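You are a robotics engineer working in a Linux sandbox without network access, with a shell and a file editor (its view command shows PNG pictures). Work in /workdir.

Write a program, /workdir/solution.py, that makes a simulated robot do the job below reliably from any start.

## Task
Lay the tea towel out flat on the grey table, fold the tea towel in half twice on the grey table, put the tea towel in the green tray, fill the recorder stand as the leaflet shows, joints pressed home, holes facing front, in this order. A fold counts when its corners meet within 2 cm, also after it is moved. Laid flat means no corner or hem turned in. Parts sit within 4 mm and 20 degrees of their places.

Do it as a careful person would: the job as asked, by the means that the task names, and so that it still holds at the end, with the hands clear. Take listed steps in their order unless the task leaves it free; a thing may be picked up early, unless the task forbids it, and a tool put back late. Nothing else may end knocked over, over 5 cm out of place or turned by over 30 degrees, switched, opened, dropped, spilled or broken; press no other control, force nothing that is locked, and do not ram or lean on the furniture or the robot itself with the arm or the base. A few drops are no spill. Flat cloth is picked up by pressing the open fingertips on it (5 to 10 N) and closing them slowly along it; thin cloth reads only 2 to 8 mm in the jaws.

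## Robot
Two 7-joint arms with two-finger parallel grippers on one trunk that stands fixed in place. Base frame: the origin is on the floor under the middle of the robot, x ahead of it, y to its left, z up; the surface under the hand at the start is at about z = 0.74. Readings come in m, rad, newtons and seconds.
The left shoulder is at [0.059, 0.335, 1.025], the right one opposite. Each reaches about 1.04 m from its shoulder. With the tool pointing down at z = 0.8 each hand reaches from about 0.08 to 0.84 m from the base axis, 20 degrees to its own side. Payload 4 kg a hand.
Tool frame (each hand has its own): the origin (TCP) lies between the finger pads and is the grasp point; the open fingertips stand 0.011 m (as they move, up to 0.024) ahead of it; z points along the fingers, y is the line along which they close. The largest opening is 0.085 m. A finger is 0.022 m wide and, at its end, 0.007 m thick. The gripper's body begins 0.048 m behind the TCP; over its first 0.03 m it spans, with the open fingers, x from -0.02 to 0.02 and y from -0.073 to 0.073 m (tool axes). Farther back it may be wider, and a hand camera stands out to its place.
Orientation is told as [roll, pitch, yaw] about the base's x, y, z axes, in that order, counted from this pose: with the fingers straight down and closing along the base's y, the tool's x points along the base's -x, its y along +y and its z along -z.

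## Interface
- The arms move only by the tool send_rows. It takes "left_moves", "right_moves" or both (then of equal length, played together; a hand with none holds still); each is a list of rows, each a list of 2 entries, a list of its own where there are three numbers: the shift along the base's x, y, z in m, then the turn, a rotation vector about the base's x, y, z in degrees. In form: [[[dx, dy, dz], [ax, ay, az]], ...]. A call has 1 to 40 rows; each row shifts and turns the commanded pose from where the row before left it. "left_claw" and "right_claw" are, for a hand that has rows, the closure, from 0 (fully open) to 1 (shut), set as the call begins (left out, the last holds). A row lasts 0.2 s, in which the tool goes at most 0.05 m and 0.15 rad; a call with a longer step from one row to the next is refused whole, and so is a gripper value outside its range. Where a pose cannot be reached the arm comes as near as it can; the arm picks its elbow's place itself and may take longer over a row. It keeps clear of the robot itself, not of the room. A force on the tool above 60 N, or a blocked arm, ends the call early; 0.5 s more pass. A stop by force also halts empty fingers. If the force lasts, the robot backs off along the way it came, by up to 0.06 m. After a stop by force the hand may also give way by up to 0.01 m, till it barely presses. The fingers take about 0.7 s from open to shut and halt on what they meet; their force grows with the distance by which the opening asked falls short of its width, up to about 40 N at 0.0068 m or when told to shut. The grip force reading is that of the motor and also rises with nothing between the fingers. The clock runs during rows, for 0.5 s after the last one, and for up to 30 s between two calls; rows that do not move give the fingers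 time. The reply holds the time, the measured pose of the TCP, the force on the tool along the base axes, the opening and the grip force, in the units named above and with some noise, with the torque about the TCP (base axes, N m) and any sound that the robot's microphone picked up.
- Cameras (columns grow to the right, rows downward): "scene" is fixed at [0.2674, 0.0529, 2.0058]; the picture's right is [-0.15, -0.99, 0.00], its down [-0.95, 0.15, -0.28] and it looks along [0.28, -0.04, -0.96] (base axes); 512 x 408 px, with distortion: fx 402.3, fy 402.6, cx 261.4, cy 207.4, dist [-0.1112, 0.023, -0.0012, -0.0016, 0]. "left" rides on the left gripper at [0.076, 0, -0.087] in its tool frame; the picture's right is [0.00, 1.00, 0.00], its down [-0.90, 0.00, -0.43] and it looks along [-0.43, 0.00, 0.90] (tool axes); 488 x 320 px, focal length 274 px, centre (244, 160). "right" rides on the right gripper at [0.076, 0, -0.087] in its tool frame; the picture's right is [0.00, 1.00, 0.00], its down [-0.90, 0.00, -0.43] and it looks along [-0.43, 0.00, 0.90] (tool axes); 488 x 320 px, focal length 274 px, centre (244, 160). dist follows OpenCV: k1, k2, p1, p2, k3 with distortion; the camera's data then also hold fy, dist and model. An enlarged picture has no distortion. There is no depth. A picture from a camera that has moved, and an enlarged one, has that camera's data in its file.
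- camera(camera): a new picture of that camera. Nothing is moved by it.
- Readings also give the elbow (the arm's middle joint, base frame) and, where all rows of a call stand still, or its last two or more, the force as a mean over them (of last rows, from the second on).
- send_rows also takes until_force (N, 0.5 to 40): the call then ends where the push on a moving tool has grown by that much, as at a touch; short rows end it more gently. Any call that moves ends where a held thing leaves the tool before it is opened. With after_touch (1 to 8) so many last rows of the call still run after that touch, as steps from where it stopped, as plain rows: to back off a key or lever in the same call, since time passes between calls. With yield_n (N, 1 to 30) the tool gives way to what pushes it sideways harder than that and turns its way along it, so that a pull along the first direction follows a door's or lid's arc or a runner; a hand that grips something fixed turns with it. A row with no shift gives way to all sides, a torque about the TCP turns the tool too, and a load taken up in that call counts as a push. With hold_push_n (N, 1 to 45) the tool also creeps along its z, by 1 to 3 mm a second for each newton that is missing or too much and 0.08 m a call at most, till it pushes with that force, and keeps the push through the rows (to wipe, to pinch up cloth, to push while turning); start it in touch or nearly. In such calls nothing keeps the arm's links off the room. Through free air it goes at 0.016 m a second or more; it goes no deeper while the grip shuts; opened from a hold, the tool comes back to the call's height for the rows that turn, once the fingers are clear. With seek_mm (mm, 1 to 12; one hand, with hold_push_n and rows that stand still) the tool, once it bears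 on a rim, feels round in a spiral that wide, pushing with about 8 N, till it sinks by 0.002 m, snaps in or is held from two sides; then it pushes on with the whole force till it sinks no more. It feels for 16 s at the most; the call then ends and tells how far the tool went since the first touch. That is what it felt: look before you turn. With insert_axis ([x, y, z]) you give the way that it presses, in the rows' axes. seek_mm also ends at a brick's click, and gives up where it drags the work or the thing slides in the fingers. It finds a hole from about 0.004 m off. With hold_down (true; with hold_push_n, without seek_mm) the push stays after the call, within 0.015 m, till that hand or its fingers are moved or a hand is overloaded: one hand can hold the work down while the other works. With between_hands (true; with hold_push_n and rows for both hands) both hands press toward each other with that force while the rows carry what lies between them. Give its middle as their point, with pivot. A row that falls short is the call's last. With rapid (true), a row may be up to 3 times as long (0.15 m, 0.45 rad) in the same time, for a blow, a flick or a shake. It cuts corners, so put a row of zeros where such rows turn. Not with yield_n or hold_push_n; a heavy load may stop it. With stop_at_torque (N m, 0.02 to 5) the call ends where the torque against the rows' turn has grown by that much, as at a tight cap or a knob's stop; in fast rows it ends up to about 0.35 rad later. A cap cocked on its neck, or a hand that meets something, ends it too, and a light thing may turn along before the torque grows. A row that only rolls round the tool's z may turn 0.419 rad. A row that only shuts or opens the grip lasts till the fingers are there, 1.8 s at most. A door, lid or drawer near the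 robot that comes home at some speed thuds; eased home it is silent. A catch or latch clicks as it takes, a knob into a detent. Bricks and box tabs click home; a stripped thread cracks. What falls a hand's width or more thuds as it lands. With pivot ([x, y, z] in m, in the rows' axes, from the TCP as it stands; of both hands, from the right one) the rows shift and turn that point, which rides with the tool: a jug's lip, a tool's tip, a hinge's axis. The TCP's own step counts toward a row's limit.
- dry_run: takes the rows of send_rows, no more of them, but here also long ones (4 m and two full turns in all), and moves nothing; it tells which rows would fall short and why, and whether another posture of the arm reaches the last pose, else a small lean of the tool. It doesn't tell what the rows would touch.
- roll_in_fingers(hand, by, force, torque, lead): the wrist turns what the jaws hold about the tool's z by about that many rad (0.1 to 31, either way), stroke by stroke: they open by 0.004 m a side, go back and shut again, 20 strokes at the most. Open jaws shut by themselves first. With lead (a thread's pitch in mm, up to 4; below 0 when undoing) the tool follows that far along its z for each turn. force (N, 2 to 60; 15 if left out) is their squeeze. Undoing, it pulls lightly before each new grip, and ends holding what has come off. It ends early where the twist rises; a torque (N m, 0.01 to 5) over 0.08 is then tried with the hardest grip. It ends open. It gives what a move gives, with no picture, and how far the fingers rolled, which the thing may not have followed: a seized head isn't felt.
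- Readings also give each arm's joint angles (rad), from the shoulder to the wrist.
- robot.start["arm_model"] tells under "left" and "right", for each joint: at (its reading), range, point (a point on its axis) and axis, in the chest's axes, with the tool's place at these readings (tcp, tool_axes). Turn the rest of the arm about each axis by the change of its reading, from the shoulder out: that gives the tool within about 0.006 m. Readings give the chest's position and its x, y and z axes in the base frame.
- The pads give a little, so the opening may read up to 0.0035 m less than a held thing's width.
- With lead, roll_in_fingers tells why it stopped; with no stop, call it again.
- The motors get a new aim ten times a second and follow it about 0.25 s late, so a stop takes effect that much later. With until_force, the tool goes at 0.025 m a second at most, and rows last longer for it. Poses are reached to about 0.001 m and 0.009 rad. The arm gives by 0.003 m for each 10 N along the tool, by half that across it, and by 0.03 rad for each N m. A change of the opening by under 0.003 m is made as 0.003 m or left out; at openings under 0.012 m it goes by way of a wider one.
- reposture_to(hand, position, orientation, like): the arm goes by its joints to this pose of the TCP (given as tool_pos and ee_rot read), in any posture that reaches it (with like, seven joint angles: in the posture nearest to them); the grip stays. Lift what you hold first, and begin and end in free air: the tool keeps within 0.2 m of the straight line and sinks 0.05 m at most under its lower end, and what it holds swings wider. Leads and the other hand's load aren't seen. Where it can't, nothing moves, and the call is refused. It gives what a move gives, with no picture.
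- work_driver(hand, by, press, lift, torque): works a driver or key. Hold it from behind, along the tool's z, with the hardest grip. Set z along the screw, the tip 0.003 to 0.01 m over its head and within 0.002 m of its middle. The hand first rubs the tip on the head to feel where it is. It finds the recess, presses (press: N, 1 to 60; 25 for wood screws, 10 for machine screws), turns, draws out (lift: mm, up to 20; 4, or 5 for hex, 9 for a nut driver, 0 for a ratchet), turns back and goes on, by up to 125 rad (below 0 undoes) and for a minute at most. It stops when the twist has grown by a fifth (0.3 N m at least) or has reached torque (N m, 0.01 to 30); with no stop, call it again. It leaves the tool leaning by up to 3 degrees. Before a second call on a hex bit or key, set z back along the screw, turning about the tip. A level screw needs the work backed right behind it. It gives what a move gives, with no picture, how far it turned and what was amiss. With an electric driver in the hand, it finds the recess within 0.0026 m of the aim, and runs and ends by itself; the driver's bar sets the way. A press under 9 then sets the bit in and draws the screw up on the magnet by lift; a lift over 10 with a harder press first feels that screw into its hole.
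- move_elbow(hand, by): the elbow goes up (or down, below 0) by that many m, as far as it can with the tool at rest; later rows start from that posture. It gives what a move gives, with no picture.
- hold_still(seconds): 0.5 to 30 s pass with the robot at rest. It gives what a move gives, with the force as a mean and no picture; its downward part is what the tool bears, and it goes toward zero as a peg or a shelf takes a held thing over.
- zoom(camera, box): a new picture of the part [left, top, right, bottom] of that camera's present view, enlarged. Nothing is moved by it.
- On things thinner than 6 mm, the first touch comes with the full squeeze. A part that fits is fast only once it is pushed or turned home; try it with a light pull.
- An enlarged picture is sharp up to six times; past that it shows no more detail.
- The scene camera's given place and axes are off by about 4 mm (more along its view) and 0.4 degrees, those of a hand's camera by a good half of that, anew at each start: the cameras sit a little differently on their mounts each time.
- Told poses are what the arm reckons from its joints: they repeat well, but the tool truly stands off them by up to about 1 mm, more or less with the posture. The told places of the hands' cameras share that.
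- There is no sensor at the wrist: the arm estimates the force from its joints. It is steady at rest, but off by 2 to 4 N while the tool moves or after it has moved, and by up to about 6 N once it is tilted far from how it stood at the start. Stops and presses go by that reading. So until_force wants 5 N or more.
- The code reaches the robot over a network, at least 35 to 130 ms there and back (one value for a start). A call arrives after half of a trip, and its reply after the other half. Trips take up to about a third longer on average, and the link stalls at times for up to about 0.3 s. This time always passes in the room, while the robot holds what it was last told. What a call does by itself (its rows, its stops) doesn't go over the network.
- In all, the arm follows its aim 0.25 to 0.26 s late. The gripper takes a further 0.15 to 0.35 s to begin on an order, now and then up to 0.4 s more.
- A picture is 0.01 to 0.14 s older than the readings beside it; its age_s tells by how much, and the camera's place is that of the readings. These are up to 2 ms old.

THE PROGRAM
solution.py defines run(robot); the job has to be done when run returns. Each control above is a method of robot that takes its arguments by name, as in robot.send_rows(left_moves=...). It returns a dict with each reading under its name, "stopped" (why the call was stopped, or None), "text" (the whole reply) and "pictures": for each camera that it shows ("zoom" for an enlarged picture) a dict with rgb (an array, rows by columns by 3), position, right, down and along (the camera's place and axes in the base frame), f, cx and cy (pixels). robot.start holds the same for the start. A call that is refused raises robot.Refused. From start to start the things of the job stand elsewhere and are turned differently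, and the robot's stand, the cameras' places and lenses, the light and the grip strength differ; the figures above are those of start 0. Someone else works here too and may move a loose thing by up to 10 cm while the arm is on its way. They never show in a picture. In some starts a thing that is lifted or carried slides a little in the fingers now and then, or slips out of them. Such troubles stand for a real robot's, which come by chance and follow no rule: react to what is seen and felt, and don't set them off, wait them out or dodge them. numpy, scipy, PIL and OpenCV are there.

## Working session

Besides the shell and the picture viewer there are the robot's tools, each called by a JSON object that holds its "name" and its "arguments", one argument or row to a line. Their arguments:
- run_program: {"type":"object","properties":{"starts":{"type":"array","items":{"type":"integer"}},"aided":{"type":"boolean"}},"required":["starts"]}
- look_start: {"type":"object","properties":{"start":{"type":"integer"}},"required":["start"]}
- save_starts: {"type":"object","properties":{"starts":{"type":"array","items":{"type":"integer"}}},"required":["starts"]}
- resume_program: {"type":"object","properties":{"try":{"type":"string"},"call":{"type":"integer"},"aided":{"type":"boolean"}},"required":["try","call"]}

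Start 0 reads:
time_s: 0.0
left_tool_pos: [0.5119, 0.1815, 1.0363]
left_ee_rot: [-0.002, 0.0, 0.0]
left_ft_force: [0.0, 0.0, 0.0]
left_moment: [0.0, 0.0, 0.0]
left_finger_gap: 0.0852
left_grip_force: 0.1
left_joint angles: [-0.122, 0.51, -0.73, 1.347, 0.335, 1.408, 2.545]
left_elbow: [0.259, 0.362, 1.3939]
right_tool_pos: [0.4593, -0.2902, 1.0278]
right_ee_rot: [0.0, 0.002, 0.0]
right_ft_force: [0.0, 0.0, 0.0]
right_moment: [0.0, 0.0, 0.0]
right_finger_gap: 0.0852
right_grip_force: 0.0
right_joint angles: [-0.642, 0.433, -1.075, 1.611, 0.387, 1.333, 2.653]
right_elbow: [0.1921, -0.4398, 1.4091]
chest position: [0.0001, -0.0, 1.0249]
chest axes: [[1.0, 0.0003, 0.0], [-0.0003, 1.0, 0.0], [0.0, 0.0, 1.0]]
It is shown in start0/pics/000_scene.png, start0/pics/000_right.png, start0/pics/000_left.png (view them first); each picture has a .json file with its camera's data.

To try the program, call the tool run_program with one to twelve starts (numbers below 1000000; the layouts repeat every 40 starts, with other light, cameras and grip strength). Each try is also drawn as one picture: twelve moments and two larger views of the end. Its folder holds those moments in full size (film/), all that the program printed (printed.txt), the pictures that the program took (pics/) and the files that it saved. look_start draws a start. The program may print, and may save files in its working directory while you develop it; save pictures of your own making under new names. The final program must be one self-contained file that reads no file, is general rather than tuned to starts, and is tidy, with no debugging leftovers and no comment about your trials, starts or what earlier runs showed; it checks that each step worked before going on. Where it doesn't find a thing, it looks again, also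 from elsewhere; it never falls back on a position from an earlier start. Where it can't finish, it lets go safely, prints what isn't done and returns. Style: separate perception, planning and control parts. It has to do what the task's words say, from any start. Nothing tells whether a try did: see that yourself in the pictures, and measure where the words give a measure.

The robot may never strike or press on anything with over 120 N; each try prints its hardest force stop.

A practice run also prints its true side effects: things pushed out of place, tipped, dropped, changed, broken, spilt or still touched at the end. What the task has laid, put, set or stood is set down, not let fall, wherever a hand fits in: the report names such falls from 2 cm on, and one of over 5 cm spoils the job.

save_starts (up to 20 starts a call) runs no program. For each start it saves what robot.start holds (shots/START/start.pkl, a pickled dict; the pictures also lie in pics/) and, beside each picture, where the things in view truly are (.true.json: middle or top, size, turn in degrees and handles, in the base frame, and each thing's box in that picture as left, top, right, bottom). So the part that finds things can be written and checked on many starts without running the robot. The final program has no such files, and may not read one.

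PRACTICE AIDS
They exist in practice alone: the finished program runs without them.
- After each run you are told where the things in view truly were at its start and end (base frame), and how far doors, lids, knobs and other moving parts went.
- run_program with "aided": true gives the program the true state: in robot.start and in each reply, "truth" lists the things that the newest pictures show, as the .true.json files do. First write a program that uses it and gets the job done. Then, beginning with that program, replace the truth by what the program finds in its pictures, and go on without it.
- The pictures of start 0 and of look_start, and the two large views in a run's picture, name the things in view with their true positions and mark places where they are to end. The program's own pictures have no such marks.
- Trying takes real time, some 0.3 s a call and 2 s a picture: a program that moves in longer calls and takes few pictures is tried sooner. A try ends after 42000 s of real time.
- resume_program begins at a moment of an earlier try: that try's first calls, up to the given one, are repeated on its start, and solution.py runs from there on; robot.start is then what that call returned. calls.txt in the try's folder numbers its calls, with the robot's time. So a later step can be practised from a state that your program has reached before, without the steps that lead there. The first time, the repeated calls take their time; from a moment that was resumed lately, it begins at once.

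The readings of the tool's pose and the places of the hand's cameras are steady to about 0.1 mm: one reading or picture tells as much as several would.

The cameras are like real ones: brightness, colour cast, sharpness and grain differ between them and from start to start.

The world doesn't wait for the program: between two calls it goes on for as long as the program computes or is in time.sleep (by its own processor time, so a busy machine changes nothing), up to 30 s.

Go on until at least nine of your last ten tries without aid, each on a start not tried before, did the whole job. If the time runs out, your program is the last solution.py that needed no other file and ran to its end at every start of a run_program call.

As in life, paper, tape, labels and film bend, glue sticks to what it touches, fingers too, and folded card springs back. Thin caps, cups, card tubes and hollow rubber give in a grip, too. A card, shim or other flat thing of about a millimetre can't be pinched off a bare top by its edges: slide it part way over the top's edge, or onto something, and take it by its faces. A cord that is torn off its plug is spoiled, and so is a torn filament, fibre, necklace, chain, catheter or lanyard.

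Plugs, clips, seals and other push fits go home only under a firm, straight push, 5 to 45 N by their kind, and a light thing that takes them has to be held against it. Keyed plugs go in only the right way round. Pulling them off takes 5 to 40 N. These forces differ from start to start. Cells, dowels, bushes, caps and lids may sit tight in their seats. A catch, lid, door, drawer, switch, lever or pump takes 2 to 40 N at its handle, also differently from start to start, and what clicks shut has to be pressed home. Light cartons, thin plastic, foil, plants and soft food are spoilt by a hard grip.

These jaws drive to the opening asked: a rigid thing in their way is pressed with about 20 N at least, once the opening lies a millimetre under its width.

```bash
cd /workdir; ls -laR . | head -50; cat start0/pics/*.json; nproc; free -g; python3 -V; pip list 2>/dev/null
```

```text
.:
total 16
drwxr-xr-x  4 agent agent 4096 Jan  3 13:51 .
drwxr-xr-x 22 root  root  4096 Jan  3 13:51 ..
drwxr-xr-x  2 agent agent 4096 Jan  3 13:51 pics
drwxr-xr-x  3 agent agent 4096 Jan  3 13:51 start0

./pics:
total 8
drwxr-xr-x 2 agent agent 4096 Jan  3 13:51 .
drwxr-xr-x 4 agent agent 4096 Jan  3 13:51 ..

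./start0:
total 12
drwxr-xr-x 3 agent agent 4096 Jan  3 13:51 .
drwxr-xr-x 4 agent agent 4096 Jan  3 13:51 ..
drwxr-xr-x 2 agent agent 4096 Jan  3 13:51 pics

./start0/pics:
total 700
drwxr-xr-x 2 agent agent   4096 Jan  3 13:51 .
drwxr-xr-x 3 agent agent   4096 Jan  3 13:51 ..
-rw-r--r-- 1 agent agent    196 Jan  1  1970 000_left.json
-rw-r--r-- 1 agent agent 204282 Jan  1  1970 000_left.png
-rw-r--r-- 1 agent agent    195 Jan  1  1970 000_right.json
-rw-r--r-- 1 agent agent 224538 Jan  1  1970 000_right.png
-rw-r--r-- 1 agent agent    277 Jan  1  1970 000_scene.json
-rw-r--r-- 1 agent agent 264382 Jan  1  1970 000_scene.png
{"position": [0.4362, 0.1817, 1.123], "right": [-0.0008, 1.0, -0.0025], "down": [0.9021, 0.0018, 0.4316], "along": [0.4316, -0.0019, -0.9021], "f": 274.4, "cx": 244.0, "cy": 160.0, "age_s": 0.048}{"position": [0.3826, -0.2903, 1.1139], "right": [-0.0, 1.0, -0.0003], "down": [0.9027, 0.0001, 0.4302], "along": [0.4302, -0.0004, -0.9027], "f": 274.4, "cx": 244.0, "cy": 160.0, "age_s": 0.051}{"position": [0.2674, 0.0529, 2.0058], "right": [-0.1541, -0.9881, 0.0], "down": [-0.9475, 0.1478, -0.2835], "along": [0.2801, -0.0437, -0.959], "f": 402.3, "cx": 261.4, "cy": 207.4, "fy": 402.6, "dist": [-0.1112, 0.023, -0.0012, -0.0016, 0], "model": "radial", "age_s": 0.075}2
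               total        used        free      shared  buff/cache   available
Mem:               3           0           3           0           0           3
Swap:              0           0           0
Python 3.13.15
```

View /workdir/start0/pics/000_scene.png

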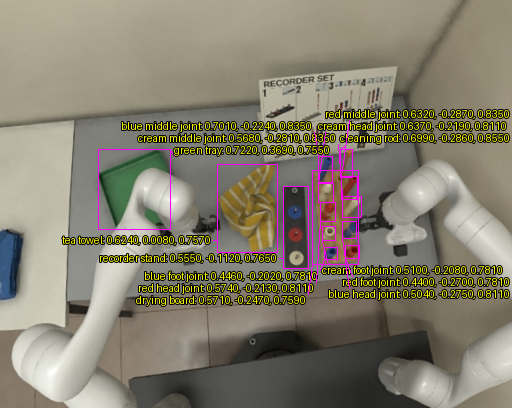

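View /workdir/start0/pics/000_right.png

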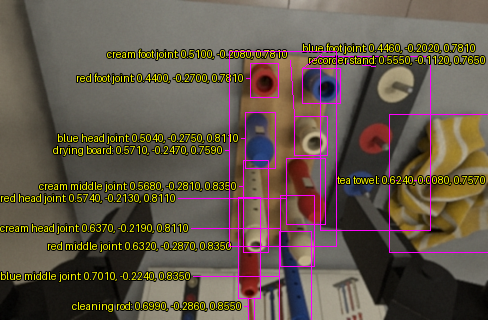

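View /workdir/start0/pics/000_left.png

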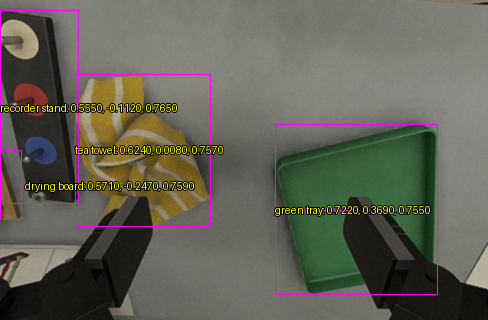

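{"name": "save_starts", "arguments": {
  "starts": [0,1,2,3,4,5,6,7,8,9,10,11,12,13,14,15,16,17,18,19]
}}

```text
shots/0: start.pkl, pics/000_scene.true.json, pics/000_right.true.json, pics/000_left.true.json
shots/1: start.pkl, pics/000_scene.true.json, pics/000_right.true.json, pics/000_left.true.json
shots/2: start.pkl, pics/000_scene.true.json, pics/000_right.true.json, pics/000_left.true.json
shots/3: start.pkl, pics/000_scene.true.json, pics/000_right.true.json, pics/000_left.true.json
shots/4: start.pkl, pics/000_scene.true.json, pics/000_right.true.json, pics/000_left.true.json
shots/5: start.pkl, pics/000_scene.true.json, pics/000_right.true.json, pics/000_left.true.json
shots/6: start.pkl, pics/000_scene.true.json, pics/000_right.true.json, pics/000_left.true.json
shots/7: start.pkl, pics/000_scene.true.json, pics/000_right.true.json, pics/000_left.true.json
shots/8: start.pkl, pics/000_scene.true.json, pics/000_right.true.json, pics/000_left.true.json
shots/9: start.pkl, pics/000_scene.true.json, pics/000_right.true.json, pics/000_left.true.json
shots/10: start.pkl, pics/000_scene.true.json, pics/000_right.true.json, pics/000_left.true.json
shots/11: start.pkl, pics/000_scene.true.json, pics/000_right.true.json, pics/000_left.true.json
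shots/12: start.pkl, pics/000_scene.true.json, pics/000_right.true.json, pics/000_left.true.json
shots/13: start.pkl, pics/000_scene.true.json, pics/000_right.true.json, pics/000_left.true.json
shots/14: start.pkl, pics/000_scene.true.json, pics/000_right.true.json, pics/000_left.true.json
shots/15: start.pkl, pics/000_scene.true.json, pics/000_right.true.json, pics/000_left.true.json
shots/16: start.pkl, pics/000_scene.true.json, pics/000_right.true.json, pics/000_left.true.json
shots/17: start.pkl, pics/000_scene.true.json, pics/000_right.true.json, pics/000_left.true.json
shots/18: start.pkl, pics/000_scene.true.json, pics/000_right.true.json, pics/000_left.true.json
shots/19: start.pkl, pics/000_scene.true.json, pics/000_right.true.json, pics/000_left.true.json
```

{"name": "look_start", "arguments": {
  "start": 1
}}

```text
time_s: 0.0
left_tool_pos: [0.4529, 0.0791, 1.0635]
left_ee_rot: [0.0, 0.0, 0.002]
left_ft_force: [0.0, 0.0, 0.0]
left_moment: [0.0, 0.0, 0.0]
left_finger_gap: 0.0853
left_grip_force: 0.1
left_joint angles: [0.332, 0.405, -0.365, 1.321, 0.141, 1.442, 2.452]
left_elbow: [0.216, 0.282, 1.4131]
right_tool_pos: [0.4892, -0.4038, 1.0647]
right_ee_rot: [0.0, -0.002, 0.0]
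right_ft_force: [0.0, 0.0, 0.0]
right_moment: [0.0, 0.0, 0.0]
right_finger_gap: 0.0853
right_grip_force: 0.1
right_joint angles: [0.564, 0.445, 1.145, 1.464, -0.405, 1.489, -2.566]
right_elbow: [0.223, -0.2382, 1.4019]
chest position: [-0.0, 0.0001, 1.0249]
chest axes: [[1.0, 0.0003, 0.0], [-0.0003, 1.0, 0.0], [0.0, 0.0, 1.0]]
pictures: runs/002_start1/pics/000_scene.png, runs/002_start1/pics/000_right.png, runs/002_start1/pics/000_left.png
```

```bash
cd /workdir; ls shots/0 shots/0/pics; cat shots/0/pics/000_scene.true.json; python3 -c "
import pickle
d=pickle.load(open('shots/0/start.pkl','rb'))
for k,v in d.items():
    if k=='pictures':
        for c,p in v.items(): print(c,{a:(b if a!='rgb' else b.shape) for a,b in p.items()})
    else: print(k,':',v)
"
```

```text
shots/0:
pics
start.pkl

shots/0/pics:
000_left.json
000_left.png
000_left.true.json
000_right.json
000_right.png
000_right.true.json
000_scene.json
000_scene.png
000_scene.true.json
{"time_s": 0.0, "things": [{"name": "tea towel", "centre": [0.624, 0.008, 0.757], "corners": [[0.776, -0.079, 0.746], [0.684, 0.125, 0.749], [0.493, 0.041, 0.741], [0.499, -0.025, 0.747]], "top_z": 0.795, "own_corners": [[0.493, 0.041, 0.741], [0.591, 0.01, 0.741], [0.776, -0.079, 0.746], [0.651, 0.113, 0.741]], "lies_open": 0.32, "box": [217, 164, 277, 252]}, {"name": "grey table", "top": [0.702, 0.022, 0.74], "size": [1.18, 0.62], "yaw": -94.0}, {"name": "recorder stand", "centre": [0.555, -0.112, 0.765], "size": [0.07, 0.27, 0.05], "yaw": -98.0, "tilt": 0, "foot_top_z": [0.74, 0.79], "box": [283, 186, 308, 268]}, {"name": "cleaning rod", "centre": [0.699, -0.286, 0.855], "size": [0.013, 0.013, 0.21], "yaw": -95.0, "tilt": 4, "foot_top_z": [0.749, 0.96], "box": [340, 149, 352, 177]}, {"name": "cream foot joint", "centre":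 [0.51, -0.208, 0.781], "size": [0.031, 0.031, 0.062], "yaw": -95.0, "tilt": 0, "foot_top_z": [0.75, 0.812], "box": [322, 226, 335, 240]}, {"name": "red foot joint", "centre": [0.44, -0.27, 0.781], "size": [0.031, 0.031, 0.062], "yaw": -95.0, "tilt": 0, "foot_top_z": [0.75, 0.812], "box": [345, 245, 359, 258]}, {"name": "blue foot joint", "centre": [0.446, -0.202, 0.781], "size": [0.031, 0.031, 0.062], "yaw": -95.0, "tilt": 0, "foot_top_z": [0.75, 0.812], "box": [324, 247, 337, 259]}, {"name": "cream middle joint", "centre": [0.568, -0.281, 0.835], "size": [0.024, 0.024, 0.171], "yaw": -95.0, "tilt": 0, "foot_top_z": [0.75, 0.921], "box": [342, 196, 361, 217]}, {"name": "cream head joint", "centre": [0.637, -0.219, 0.811], "size": [0.032, 0.032, 0.122], "yaw": -95.0, "tilt": 0, "foot_top_z": [0.75, 0.872], "box": [318, 183, 333, 202]}, {"name": "red middle joint", "centre": [0.632, -0.287, 0.835], "size": [0.024, 0.024, 0.171], "yaw": -95.0, "tilt": 0, "foot_top_z": [0.75, 0.921], "box": [341, 176, 357, 199]}, {"name": "red head joint", "centre": [0.574, -0.213, 0.811], "size": [0.032, 0.032, 0.122], "yaw": -95.0, "tilt": 0, "foot_top_z": [0.75, 0.872], "box": [320, 202, 335, 221]}, {"name": "blue middle joint", "centre": [0.701, -0.224, 0.835], "size": [0.024, 0.024, 0.171], "yaw": -95.0, "tilt": 0, "foot_top_z": [0.75, 0.921], "box": [318, 156, 332, 182]}, {"name": "blue head joint", "centre": [0.504, -0.275, 0.811], "size": [0.032, 0.032, 0.122], "yaw": -95.0, "tilt": 0, "foot_top_z": [0.75, 0.872], "box": [342, 221, 356, 238]}, {"name": "drying board", "centre": [0.571, -0.247, 0.759], "size": [0.115, 0.31, 0.038], "yaw": -95.0, "tilt": 0, "foot_top_z": [0.74, 0.778], "box": [312, 170, 358, 264]}, {"name": "green tray", "centre": [0.722, 0.369, 0.755], "size": [0.225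, 0.28, 0.03], "yaw": -75.0, "tilt": 0, "foot_top_z": [0.74, 0.77], "box": [98, 149, 170, 229]}]}stopped : None
text : time_s: 0.0
left_tool_pos: [0.5119, 0.1815, 1.0363]
left_ee_rot: [-0.002, 0.0, 0.0]
left_ft_force: [0.0, 0.0, 0.0]
left_moment: [0.0, 0.0, 0.0]
left_finger_gap: 0.0852
left_grip_force: 0.1
left_joint angles: [-0.122, 0.51, -0.73, 1.347, 0.335, 1.408, 2.545]
left_elbow: [0.259, 0.362, 1.3939]
right_tool_pos: [0.4593, -0.2902, 1.0278]
right_ee_rot: [0.0, 0.002, 0.0]
right_ft_force: [0.0, 0.0, 0.0]
right_moment: [0.0, 0.0, 0.0]
right_finger_gap: 0.0852
right_grip_force: 0.0
right_joint angles: [-0.642, 0.433, -1.075, 1.611, 0.387, 1.333, 2.653]
right_elbow: [0.1921, -0.4398, 1.4091]
chest position: [0.0001, -0.0, 1.0249]
chest axes: [[1.0, 0.0003, 0.0], [-0.0003, 1.0, 0.0], [0.0, 0.0, 1.0]]
time_s : 0.0
left_tool_pos : [0.5119, 0.1815, 1.0363]
left_ee_rot : [-0.002, 0.0, 0.0]
left_ft_force : [0.0, 0.0, 0.0]
left_moment : [0.0, 0.0, 0.0]
left_finger_gap : 0.0852
left_grip_force : 0.1
left_joint angles : [-0.122, 0.51, -0.73, 1.347, 0.335, 1.408, 2.545]
left_elbow : [0.259, 0.362, 1.3939]
right_tool_pos : [0.4593, -0.2902, 1.0278]
right_ee_rot : [0.0, 0.002, 0.0]
right_ft_force : [0.0, 0.0, 0.0]
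right_moment : [0.0, 0.0, 0.0]
right_finger_gap : 0.0852
right_grip_force : 0.0
right_joint angles : [-0.642, 0.433, -1.075, 1.611, 0.387, 1.333, 2.653]
right_elbow : [0.1921, -0.4398, 1.4091]
chest position : [0.0001, -0.0, 1.0249]
chest axes : [[1.0, 0.0003, 0.0], [-0.0003, 1.0, 0.0], [0.0, 0.0, 1.0]]
scene {'position': array([0.2674, 0.0529, 2.0058]), 'right': array([-0.1541, -0.9881,  0.    ]), 'down': array([-0.9475,  0.1478, -0.2835]), 'along': array([ 0.2801, -0.0437, -0.959 ]), 'f': 402.3, 'cx': 261.4, 'cy': 207.4, 'fy': 402.6, 'dist': array([-0.1112,  0.023 , -0.0012, -0.0016,  0.    ]), 'model': 'radial', 'age_s': 0.075, 'rgb': (408, 512, 3)}
right {'position': array([ 0.3826, -0.2903,  1.1139]), 'right': array([-0.e+00,  1.e+00, -3.e-04]), 'down': array([9.027e-01, 1.000e-04, 4.302e-01]), 'along': array([ 4.302e-01, -4.000e-04, -9.027e-01]), 'f': 274.4, 'cx': 244.0, 'cy': 160.0, 'age_s': 0.051, 'rgb': (320, 488, 3)}
left {'position': array([0.4362, 0.1817, 1.123 ]), 'right': array([-8.0e-04,  1.0e+00, -2.5e-03]), 'down': array([0.9021, 0.0018, 0.4316]), 'along': array([ 0.4316, -0.0019, -0.9021]), 'f': 274.4, 'cx': 244.0, 'cy': 160.0, 'age_s': 0.048, 'rgb': (320, 488, 3)}
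arm_model : {'left': {'at': [-0.122, 0.50894, -0.73007, 1.34774, 0.33423, 1.409, 2.54417], 'range': [[-3.05433, 3.05433], [-2.19911, 2.19911], [-3.05433, 3.05433], [0.03491, 2.53073], [-3.05433, 3.05433], [-2.04204, 2.04204], [-3.05433, 3.05433]], 'point': [[0.06, 0.33, -0.1284], [0.0593, 0.3353, 0.0], [0.1603, 0.3541, 0.1837], [0.2589, 0.3614, 0.3695], [0.4259, 0.2406, 0.3381], [0.5122, 0.1816, 0.321], [0.5121, 0.1813, 0.1536]], 'axis': [[0.0, 0.0, -1.0], [-0.1217, 0.9926, 0.0], [0.4836, 0.0593, 0.8733], [0.4874, 0.8105, -0.3249], [0.816, -0.5552, -0.1608], [0.5624, 0.8269, -0.0011], [-0.0005, -0.0011, -1.0]], 'slides': [False, False, False, False, False, False, False], 'tcp': [0.512, 0.1811, 0.0115], 'tool_axes': [[-1.0, -0.0002, 0.0005], [-0.0002, 1.0, -0.0011], [-0.0005, -0.0011, -1.0]]}, 'right': {'at': [-0.64193, 0.43302, -1.07512, 1.61111, 0.38816, 1.33378, 2.65307], 'range': [[-3.05433, 3.05433], [-2.19911, 2.19911], [-3.05433, 3.05433], [0.03491, 2.53073], [-3.05433, 3.05433], [-2.04204, 2.04204], [-3.05433, 3.05433]], 'point': [[0.06, -0.33, -0.1284], [0.0568, -0.3343, 0.0], [0.1237, -0.3923, 0.191], [0.1921, -0.4396, 0.3843], [0.3687, -0.3391, 0.3374], [0.4596, -0.2907, 0.3124], [0.4592, -0.2904, 0.145]], 'axis': [[0.0, 0.0, 1.0], [0.5987, 0.801, 0.0], [-0.3361, 0.2512, -0.9077], [-0.3548, 0.859, 0.3691], [-0.8582, -0.4558, 0.236], [-0.4688, 0.8833, 0.0013], [0.0017, -0.0006, 1.0]], 'slides': [False, False, False, False, False, False, False], 'tcp': [0.4589, -0.2904, 0.0029], 'tool_axes': [[-1.0, 0.0006, 0.0017], [0.0006, 1.0, 0.0006], [-0.0017, 0.0006, -1.0]]}}
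```

{"name": "save_starts", "arguments": {
  "starts": [20,21,22,23,24,25,26,27,28,29,30,31,32,33,34,35,36,37,38,39]
}}

```text
shots/20: start.pkl, pics/000_scene.true.json, pics/000_right.true.json, pics/000_left.true.json
shots/21: start.pkl, pics/000_scene.true.json, pics/000_right.true.json, pics/000_left.true.json
shots/22: start.pkl, pics/000_scene.true.json, pics/000_right.true.json, pics/000_left.true.json
shots/23: start.pkl, pics/000_scene.true.json, pics/000_right.true.json, pics/000_left.true.json
shots/24: start.pkl, pics/000_scene.true.json, pics/000_right.true.json, pics/000_left.true.json
shots/25: start.pkl, pics/000_scene.true.json, pics/000_right.true.json, pics/000_left.true.json
shots/26: start.pkl, pics/000_scene.true.json, pics/000_right.true.json, pics/000_left.true.json
shots/27: start.pkl, pics/000_scene.true.json, pics/000_right.true.json, pics/000_left.true.json
shots/28: start.pkl, pics/000_scene.true.json, pics/000_right.true.json, pics/000_left.true.json
shots/29: start.pkl, pics/000_scene.true.json, pics/000_right.true.json, pics/000_left.true.json
shots/30: start.pkl, pics/000_scene.true.json, pics/000_right.true.json, pics/000_left.true.json
shots/31: start.pkl, pics/000_scene.true.json, pics/000_right.true.json, pics/000_left.true.json
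shots/32: start.pkl, pics/000_scene.true.json, pics/000_right.true.json, pics/000_left.true.json
shots/33: start.pkl, pics/000_scene.true.json, pics/000_right.true.json, pics/000_left.true.json
shots/34: start.pkl, pics/000_scene.true.json, pics/000_right.true.json, pics/000_left.true.json
shots/35: start.pkl, pics/000_scene.true.json, pics/000_right.true.json, pics/000_left.true.json
shots/36: start.pkl, pics/000_scene.true.json, pics/000_right.true.json, pics/000_left.true.json
shots/37: start.pkl, pics/000_scene.true.json, pics/000_right.true.json, pics/000_left.true.json
shots/38: start.pkl, pics/000_scene.true.json, pics/000_right.true.json, pics/000_left.true.json
shots/39: start.pkl, pics/000_scene.true.json, pics/000_right.true.json, pics/000_left.true.json
```

```bash
cd /workdir; mkdir -p dev view; cat > dev/mont.py <<'E'
import pickle,numpy as np,cv2,sys
def load(s): return pickle.load(open(f'/workdir/shots/{s}/start.pkl','rb'))
if __name__=='__main__':
  for b in range(0,40,12):
    ims=[]
    for s in range(b,b+12):
        if s<40:
            im=load(s)['pictures']['scene']['rgb'].copy()
            cv2.putText(im,str(s),(5,25),0,0.8,(255,0,0),2)
        else: im=np.zeros_like(ims[0])
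        ims.append(im)
    M=np.vstack([np.hstack(ims[i:i+4]) for i in range(0,12,4)])
    cv2.imwrite(f'/workdir/view/m{b}.png',M[:,:,::-1])
E
python3 dev/mont.py
python3 - <<'E'
import json
for s in range(40):
    d={t['name']:t for t in json.load(open(f'/workdir/shots/{s}/pics/000_scene.true.json'))['things']}
    o=f'{s:2d} '
    for n in ['grey table','tea towel','recorder stand','drying board','green tray']:
        t=d.get(n)
        if t is None: o+=f' {n} NONE';continue
        o+=f" {n.split()[-1]} {t.get('centre',t.get('top'))} {t.get('size','')} {t.get('yaw',t.get('lies_open'))} |"
    print(o, [k for k in d if 'joint' not in k and k not in ['grey table','tea towel','recorder stand','drying board','green tray','cleaning rod']], len(d))
E
```

```text
 0  table [0.702, 0.022, 0.74] [1.18, 0.62] -94.0 | towel [0.624, 0.008, 0.757]  0.32 | stand [0.555, -0.112, 0.765] [0.07, 0.27, 0.05] -98.0 | board [0.571, -0.247, 0.759] [0.115, 0.31, 0.038] -95.0 | tray [0.722, 0.369, 0.755] [0.225, 0.28, 0.03] -75.0 | [] 15
 1  table [0.724, -0.016, 0.74] [1.18, 0.62] -88.0 | towel [0.645, -0.029, 0.756]  0.29 | stand [0.624, -0.255, 0.765] [0.07, 0.27, 0.05] -87.0 | board [0.64, -0.395, 0.759] [0.115, 0.31, 0.038] -81.0 | tray [0.657, 0.32, 0.755] [0.225, 0.28, 0.03] -91.0 | ['towel tray'] 16
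 2  table [0.638, -0.04, 0.74] [1.18, 0.62] -93.0 | towel [0.608, 0.016, 0.758]  0.28 | stand [0.48, -0.257, 0.765] [0.07, 0.27, 0.05] -102.0 | board [0.49, -0.46, 0.759] [0.115, 0.31, 0.038] -83.0 | tray [0.503, 0.26, 0.755] [0.225, 0.28, 0.03] -89.0 | ['towel tray'] 16
 3  table [0.604, 0.003, 0.74] [1.18, 0.62] -95.0 | towel [0.558, -0.02, 0.758]  0.34 | stand [0.452, -0.162, 0.765] [0.07, 0.27, 0.05] -76.0 | board [0.493, -0.36, 0.759] [0.115, 0.31, 0.038] -89.0 | green tray NONE ['towel tray', 'leaflet'] 16
 4  table [0.618, 0.089, 0.74] [1.18, 0.62] -89.0 | towel [0.594, 0.078, 0.757]  0.32 | stand [0.533, -0.14, 0.765] [0.07, 0.27, 0.05] -71.0 | board [0.487, -0.315, 0.759] [0.115, 0.31, 0.038] -91.0 | tray [0.471, 0.433, 0.755] [0.225, 0.28, 0.03] -87.0 | ['leaflet'] 16
 5  table [0.739, -0.061, 0.74] [1.18, 0.62] -90.0 | towel [0.756, -0.057, 0.756]  0.3 | stand [0.633, -0.21, 0.765] [0.07, 0.27, 0.05] -71.0 | board [0.619, -0.446, 0.759] [0.115, 0.31, 0.038] -95.0 | green tray NONE ['towel tray', 'leaflet'] 16
 6  table [0.574, 0.098, 0.74] [1.18, 0.62] -85.0 | towel [0.519, 0.152, 0.758]  0.28 | stand [0.429, -0.109, 0.765] [0.07, 0.27, 0.05] -82.0 | board [0.523, -0.331, 0.759] [0.115, 0.31, 0.038] -86.0 | green tray NONE ['towel tray', 'leaflet'] 16
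 7  table [0.706, -0.069, 0.74] [1.18, 0.62] -94.0 | towel [0.607, -0.004, 0.758]  0.27 | stand [0.643, -0.209, 0.765] [0.07, 0.27, 0.05] -106.0 | board [0.582, -0.423, 0.759] [0.115, 0.31, 0.038] -82.0 | green tray NONE ['towel tray', 'leaflet'] 16
 8  table [0.7, 0.038, 0.74] [1.18, 0.62] -96.0 | towel [0.688, 0.076, 0.756]  0.3 | stand [0.568, -0.124, 0.765] [0.07, 0.27, 0.05] -107.0 | board [0.55, -0.361, 0.759] [0.115, 0.31, 0.038] -95.0 | tray [0.619, 0.399, 0.755] [0.225, 0.28, 0.03] -83.0 | ['towel tray'] 16
 9  table [0.594, 0.045, 0.74] [1.18, 0.62] -94.0 | towel [0.536, 0.098, 0.762]  0.24 | stand [0.486, -0.129, 0.765] [0.07, 0.27, 0.05] -83.0 | board [0.472, -0.381, 0.759] [0.115, 0.31, 0.038] -91.0 | green tray NONE ['towel tray', 'leaflet'] 16
10  table [0.688, -0.039, 0.74] [1.18, 0.62] -87.0 | towel [0.68, -0.058, 0.759]  0.26 | stand [0.638, -0.243, 0.765] [0.07, 0.27, 0.05] -93.0 | board [0.585, -0.433, 0.759] [0.115, 0.31, 0.038] -82.0 | tray [0.61, 0.314, 0.755] [0.225, 0.28, 0.03] -71.0 | ['towel tray'] 16
11  table [0.641, 0.085, 0.74] [1.18, 0.62] -89.0 | towel [0.558, 0.101, 0.757]  0.3 | stand [0.557, -0.044, 0.765] [0.07, 0.27, 0.05] -69.0 | board [0.589, -0.293, 0.759] [0.115, 0.31, 0.038] -85.0 | tray [0.577, 0.42, 0.755] [0.225, 0.28, 0.03] -86.0 | ['towel tray'] 16
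12  table [0.654, 0.03, 0.74] [1.18, 0.62] -87.0 | towel [0.64, 0.026, 0.759]  0.27 | stand [0.574, -0.192, 0.765] [0.07, 0.27, 0.05] -112.0 | board [0.597, -0.366, 0.759] [0.115, 0.31, 0.038] -87.0 | tray [0.524, 0.36, 0.755] [0.225, 0.28, 0.03] -72.0 | ['towel tray'] 16
13  table [0.581, -0.048, 0.74] [1.18, 0.62] -95.0 | towel [0.543, -0.07, 0.757]  0.28 | stand [0.461, -0.184, 0.765] [0.07, 0.27, 0.05] -77.0 | board [0.458, -0.436, 0.759] [0.115, 0.31, 0.038] -79.0 | green tray NONE ['towel tray', 'leaflet'] 16
14  table [0.699, 0.001, 0.74] [1.18, 0.62] -88.0 | towel [0.642, -0.017, 0.756]  0.31 | stand [0.649, -0.179, 0.765] [0.07, 0.27, 0.05] -103.0 | board [0.65, -0.397, 0.759] [0.115, 0.31, 0.038] -76.0 | tray [0.702, 0.33, 0.755] [0.225, 0.28, 0.03] -98.0 | ['towel tray'] 16
15  table [0.624, 0.026, 0.74] [1.18, 0.62] -97.0 | towel [0.636, 0.081, 0.757]  0.31 | stand [0.463, -0.125, 0.765] [0.07, 0.27, 0.05] -102.0 | board [0.491, -0.367, 0.759] [0.115, 0.31, 0.038] -117.0 | green tray NONE ['towel tray', 'leaflet'] 16
16  grey table NONE towel [0.596, 0.024, 0.756]  0.33 | stand [0.562, -0.207, 0.765] [0.07, 0.27, 0.05] -64.0 | board [0.585, -0.435, 0.759] [0.115, 0.31, 0.038] -100.0 | green tray NONE ['towel tray', 'leaflet'] 15
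17  table [0.748, -0.027, 0.74] [1.18, 0.62] -97.0 | towel [0.715, -0.043, 0.758]  0.26 | stand [0.641, -0.19, 0.765] [0.07, 0.27, 0.05] -98.0 | board [0.639, -0.377, 0.759] [0.115, 0.31, 0.038] -95.0 | green tray NONE ['towel tray'] 15
18  table [0.646, -0.074, 0.74] [1.18, 0.62] -93.0 | towel [0.632, -0.088, 0.757]  0.32 | stand [0.586, -0.322, 0.765] [0.07, 0.27, 0.05] -94.0 | board [0.513, -0.462, 0.759] [0.115, 0.31, 0.038] -92.0 | tray [0.564, 0.236, 0.755] [0.225, 0.28, 0.03] -81.0 | ['towel tray'] 16
19  table [0.631, -0.114, 0.74] [1.18, 0.62] -96.0 | towel [0.522, -0.058, 0.757]  0.3 | stand [0.479, -0.259, 0.765] [0.07, 0.27, 0.05] -79.0 | board [0.499, -0.532, 0.759] [0.115, 0.31, 0.038] -94.0 | tray [0.565, 0.189, 0.755] [0.225, 0.28, 0.03] -89.0 | ['towel tray'] 16
20  table [0.578, -0.015, 0.74] [1.18, 0.62] -90.0 | towel [0.527, 0.026, 0.756]  0.32 | stand [0.525, -0.181, 0.765] [0.07, 0.27, 0.05] -70.0 | board [0.488, -0.438, 0.759] [0.115, 0.31, 0.038] -94.0 | tray [0.489, 0.301, 0.755] [0.225, 0.28, 0.03] -91.0 | ['towel tray', 'leaflet'] 16
21  table [0.64, -0.014, 0.74] [1.18, 0.62] -94.0 | towel [0.537, -0.023, 0.757]  0.29 | stand [0.507, -0.217, 0.765] [0.07, 0.27, 0.05] -122.0 | board [0.522, -0.407, 0.759] [0.115, 0.31, 0.038] -101.0 | green tray NONE ['towel tray', 'leaflet'] 16
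22  table [0.576, 0.053, 0.74] [1.18, 0.62] -91.0 | towel [0.583, 0.112, 0.76]  0.27 | stand [0.468, -0.072, 0.765] [0.07, 0.27, 0.05] -73.0 | board [0.434, -0.31, 0.759] [0.115, 0.31, 0.038] -94.0 | green tray NONE ['towel tray', 'leaflet'] 16
23  table [0.713, 0.04, 0.74] [1.18, 0.62] -94.0 | towel [0.691, 0.057, 0.757]  0.3 | stand [0.543, -0.115, 0.765] [0.07, 0.27, 0.05] -122.0 | board [0.55, -0.354, 0.759] [0.115, 0.31, 0.038] -108.0 | green tray NONE ['towel tray', 'leaflet'] 15
24  table [0.628, 0.0, 0.74] [1.18, 0.62] -86.0 | towel [0.602, 0.028, 0.758]  0.28 | stand [0.527, -0.132, 0.765] [0.07, 0.27, 0.05] -86.0 | board [0.557, -0.418, 0.759] [0.115, 0.31, 0.038] -81.0 | tray [0.506, 0.341, 0.755] [0.225, 0.28, 0.03] -80.0 | ['towel tray'] 16
25  table [0.568, 0.114, 0.74] [1.18, 0.62] -84.0 | towel [0.573, 0.159, 0.758]  0.3 | stand [0.536, -0.023, 0.765] [0.07, 0.27, 0.05] -61.0 | board [0.491, -0.298, 0.759] [0.115, 0.31, 0.038] -96.0 | tray [0.467, 0.432, 0.755] [0.225, 0.28, 0.03] -72.0 | ['towel tray', 'leaflet'] 16
26  table [0.648, -0.029, 0.74] [1.18, 0.62] -93.0 | towel [0.594, -0.059, 0.758]  0.27 | stand [0.564, -0.237, 0.765] [0.07, 0.27, 0.05] -66.0 | board [0.487, -0.434, 0.759] [0.115, 0.31, 0.038] -97.0 | green tray NONE ['towel tray', 'leaflet'] 16
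27  grey table NONE towel [0.597, 0.019, 0.754]  0.32 | stand [0.512, -0.255, 0.765] [0.07, 0.27, 0.05] -95.0 | board [0.418, -0.383, 0.759] [0.115, 0.31, 0.038] -87.0 | green tray NONE ['towel tray', 'leaflet'] 15
28  table [0.677, 0.065, 0.74] [1.18, 0.62] -86.0 | towel [0.574, 0.069, 0.756]  0.33 | stand [0.531, -0.13, 0.765] [0.07, 0.27, 0.05] -81.0 | board [0.585, -0.325, 0.759] [0.115, 0.31, 0.038] -100.0 | green tray NONE ['towel tray', 'leaflet'] 16
29  table [0.632, 0.046, 0.74] [1.18, 0.62] -93.0 | towel [0.66, 0.038, 0.756]  0.33 | stand [0.588, -0.085, 0.765] [0.07, 0.27, 0.05] -95.0 | board [0.534, -0.248, 0.759] [0.115, 0.31, 0.038] -100.0 | tray [0.545, 0.413, 0.755] [0.225, 0.28, 0.03] -89.0 | ['towel tray'] 16
30  table [0.76, 0.059, 0.74] [1.18, 0.62] -94.0 | towel [0.7, 0.054, 0.758]  0.28 | stand [0.587, -0.104, 0.765] [0.07, 0.27, 0.05] -91.0 | board [0.633, -0.287, 0.759] [0.115, 0.31, 0.038] -94.0 | green tray NONE ['towel tray'] 15
31  table [0.626, -0.085, 0.74] [1.18, 0.62] -91.0 | towel [0.535, -0.052, 0.756]  0.33 | stand [0.49, -0.315, 0.765] [0.07, 0.27, 0.05] -99.0 | board [0.48, -0.486, 0.759] [0.115, 0.31, 0.038] -99.0 | green tray NONE ['towel tray', 'leaflet'] 16
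32  table [0.73, -0.054, 0.74] [1.18, 0.62] -95.0 | towel [0.684, -0.002, 0.755]  0.33 | stand [0.677, -0.212, 0.765] [0.07, 0.27, 0.05] -72.0 | board [0.621, -0.401, 0.759] [0.115, 0.31, 0.038] -104.0 | green tray NONE ['towel tray', 'leaflet'] 16
33  table [0.59, 0.133, 0.74] [1.18, 0.62] -87.0 | towel [0.567, 0.181, 0.755]  0.35 | stand [0.456, -0.064, 0.765] [0.07, 0.27, 0.05] -62.0 | board [0.487, -0.28, 0.759] [0.115, 0.31, 0.038] -73.0 | tray [0.55, 0.487, 0.755] [0.225, 0.28, 0.03] -71.0 | ['towel tray'] 16
34  table [0.687, 0.036, 0.74] [1.18, 0.62] -88.0 | towel [0.6, 0.029, 0.761]  0.27 | stand [0.635, -0.15, 0.765] [0.07, 0.27, 0.05] -89.0 | board [0.614, -0.288, 0.759] [0.115, 0.31, 0.038] -81.0 | tray [0.697, 0.408, 0.755] [0.225, 0.28, 0.03] -111.0 | ['towel tray'] 16
35  table [0.716, -0.125, 0.74] [1.18, 0.62] -94.0 | towel [0.619, -0.065, 0.758]  0.28 | stand [0.579, -0.269, 0.765] [0.07, 0.27, 0.05] -106.0 | board [0.62, -0.471, 0.759] [0.115, 0.31, 0.038] -118.0 | green tray NONE ['towel tray', 'leaflet'] 16
36  table [0.593, 0.044, 0.74] [1.18, 0.62] -87.0 | towel [0.486, 0.074, 0.757]  0.3 | stand [0.474, -0.141, 0.765] [0.07, 0.27, 0.05] -117.0 | board [0.543, -0.397, 0.759] [0.115, 0.31, 0.038] -98.0 | tray [0.472, 0.345, 0.755] [0.225, 0.28, 0.03] -96.0 | ['towel tray'] 16
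37  table [0.751, 0.065, 0.74] [1.18, 0.62] -93.0 | towel [0.714, 0.075, 0.758]  0.29 | stand [0.599, -0.074, 0.765] [0.07, 0.27, 0.05] -80.0 | board [0.633, -0.347, 0.759] [0.115, 0.31, 0.038] -73.0 | green tray NONE ['towel tray'] 15
38  table [0.677, 0.056, 0.74] [1.18, 0.62] -86.0 | towel [0.609, 0.118, 0.757]  0.32 | stand [0.586, -0.153, 0.765] [0.07, 0.27, 0.05] -90.0 | board [0.574, -0.333, 0.759] [0.115, 0.31, 0.038] -84.0 | green tray NONE ['towel tray', 'leaflet'] 16
39  table [0.662, 0.056, 0.74] [1.18, 0.62] -87.0 | towel [0.641, 0.069, 0.759]  0.27 | stand [0.57, -0.14, 0.765] [0.07, 0.27, 0.05] -62.0 | board [0.612, -0.341, 0.759] [0.115, 0.31, 0.038] -89.0 | tray [0.603, 0.361, 0.755] [0.225, 0.28, 0.03] -100.0 | ['towel tray'] 16
```

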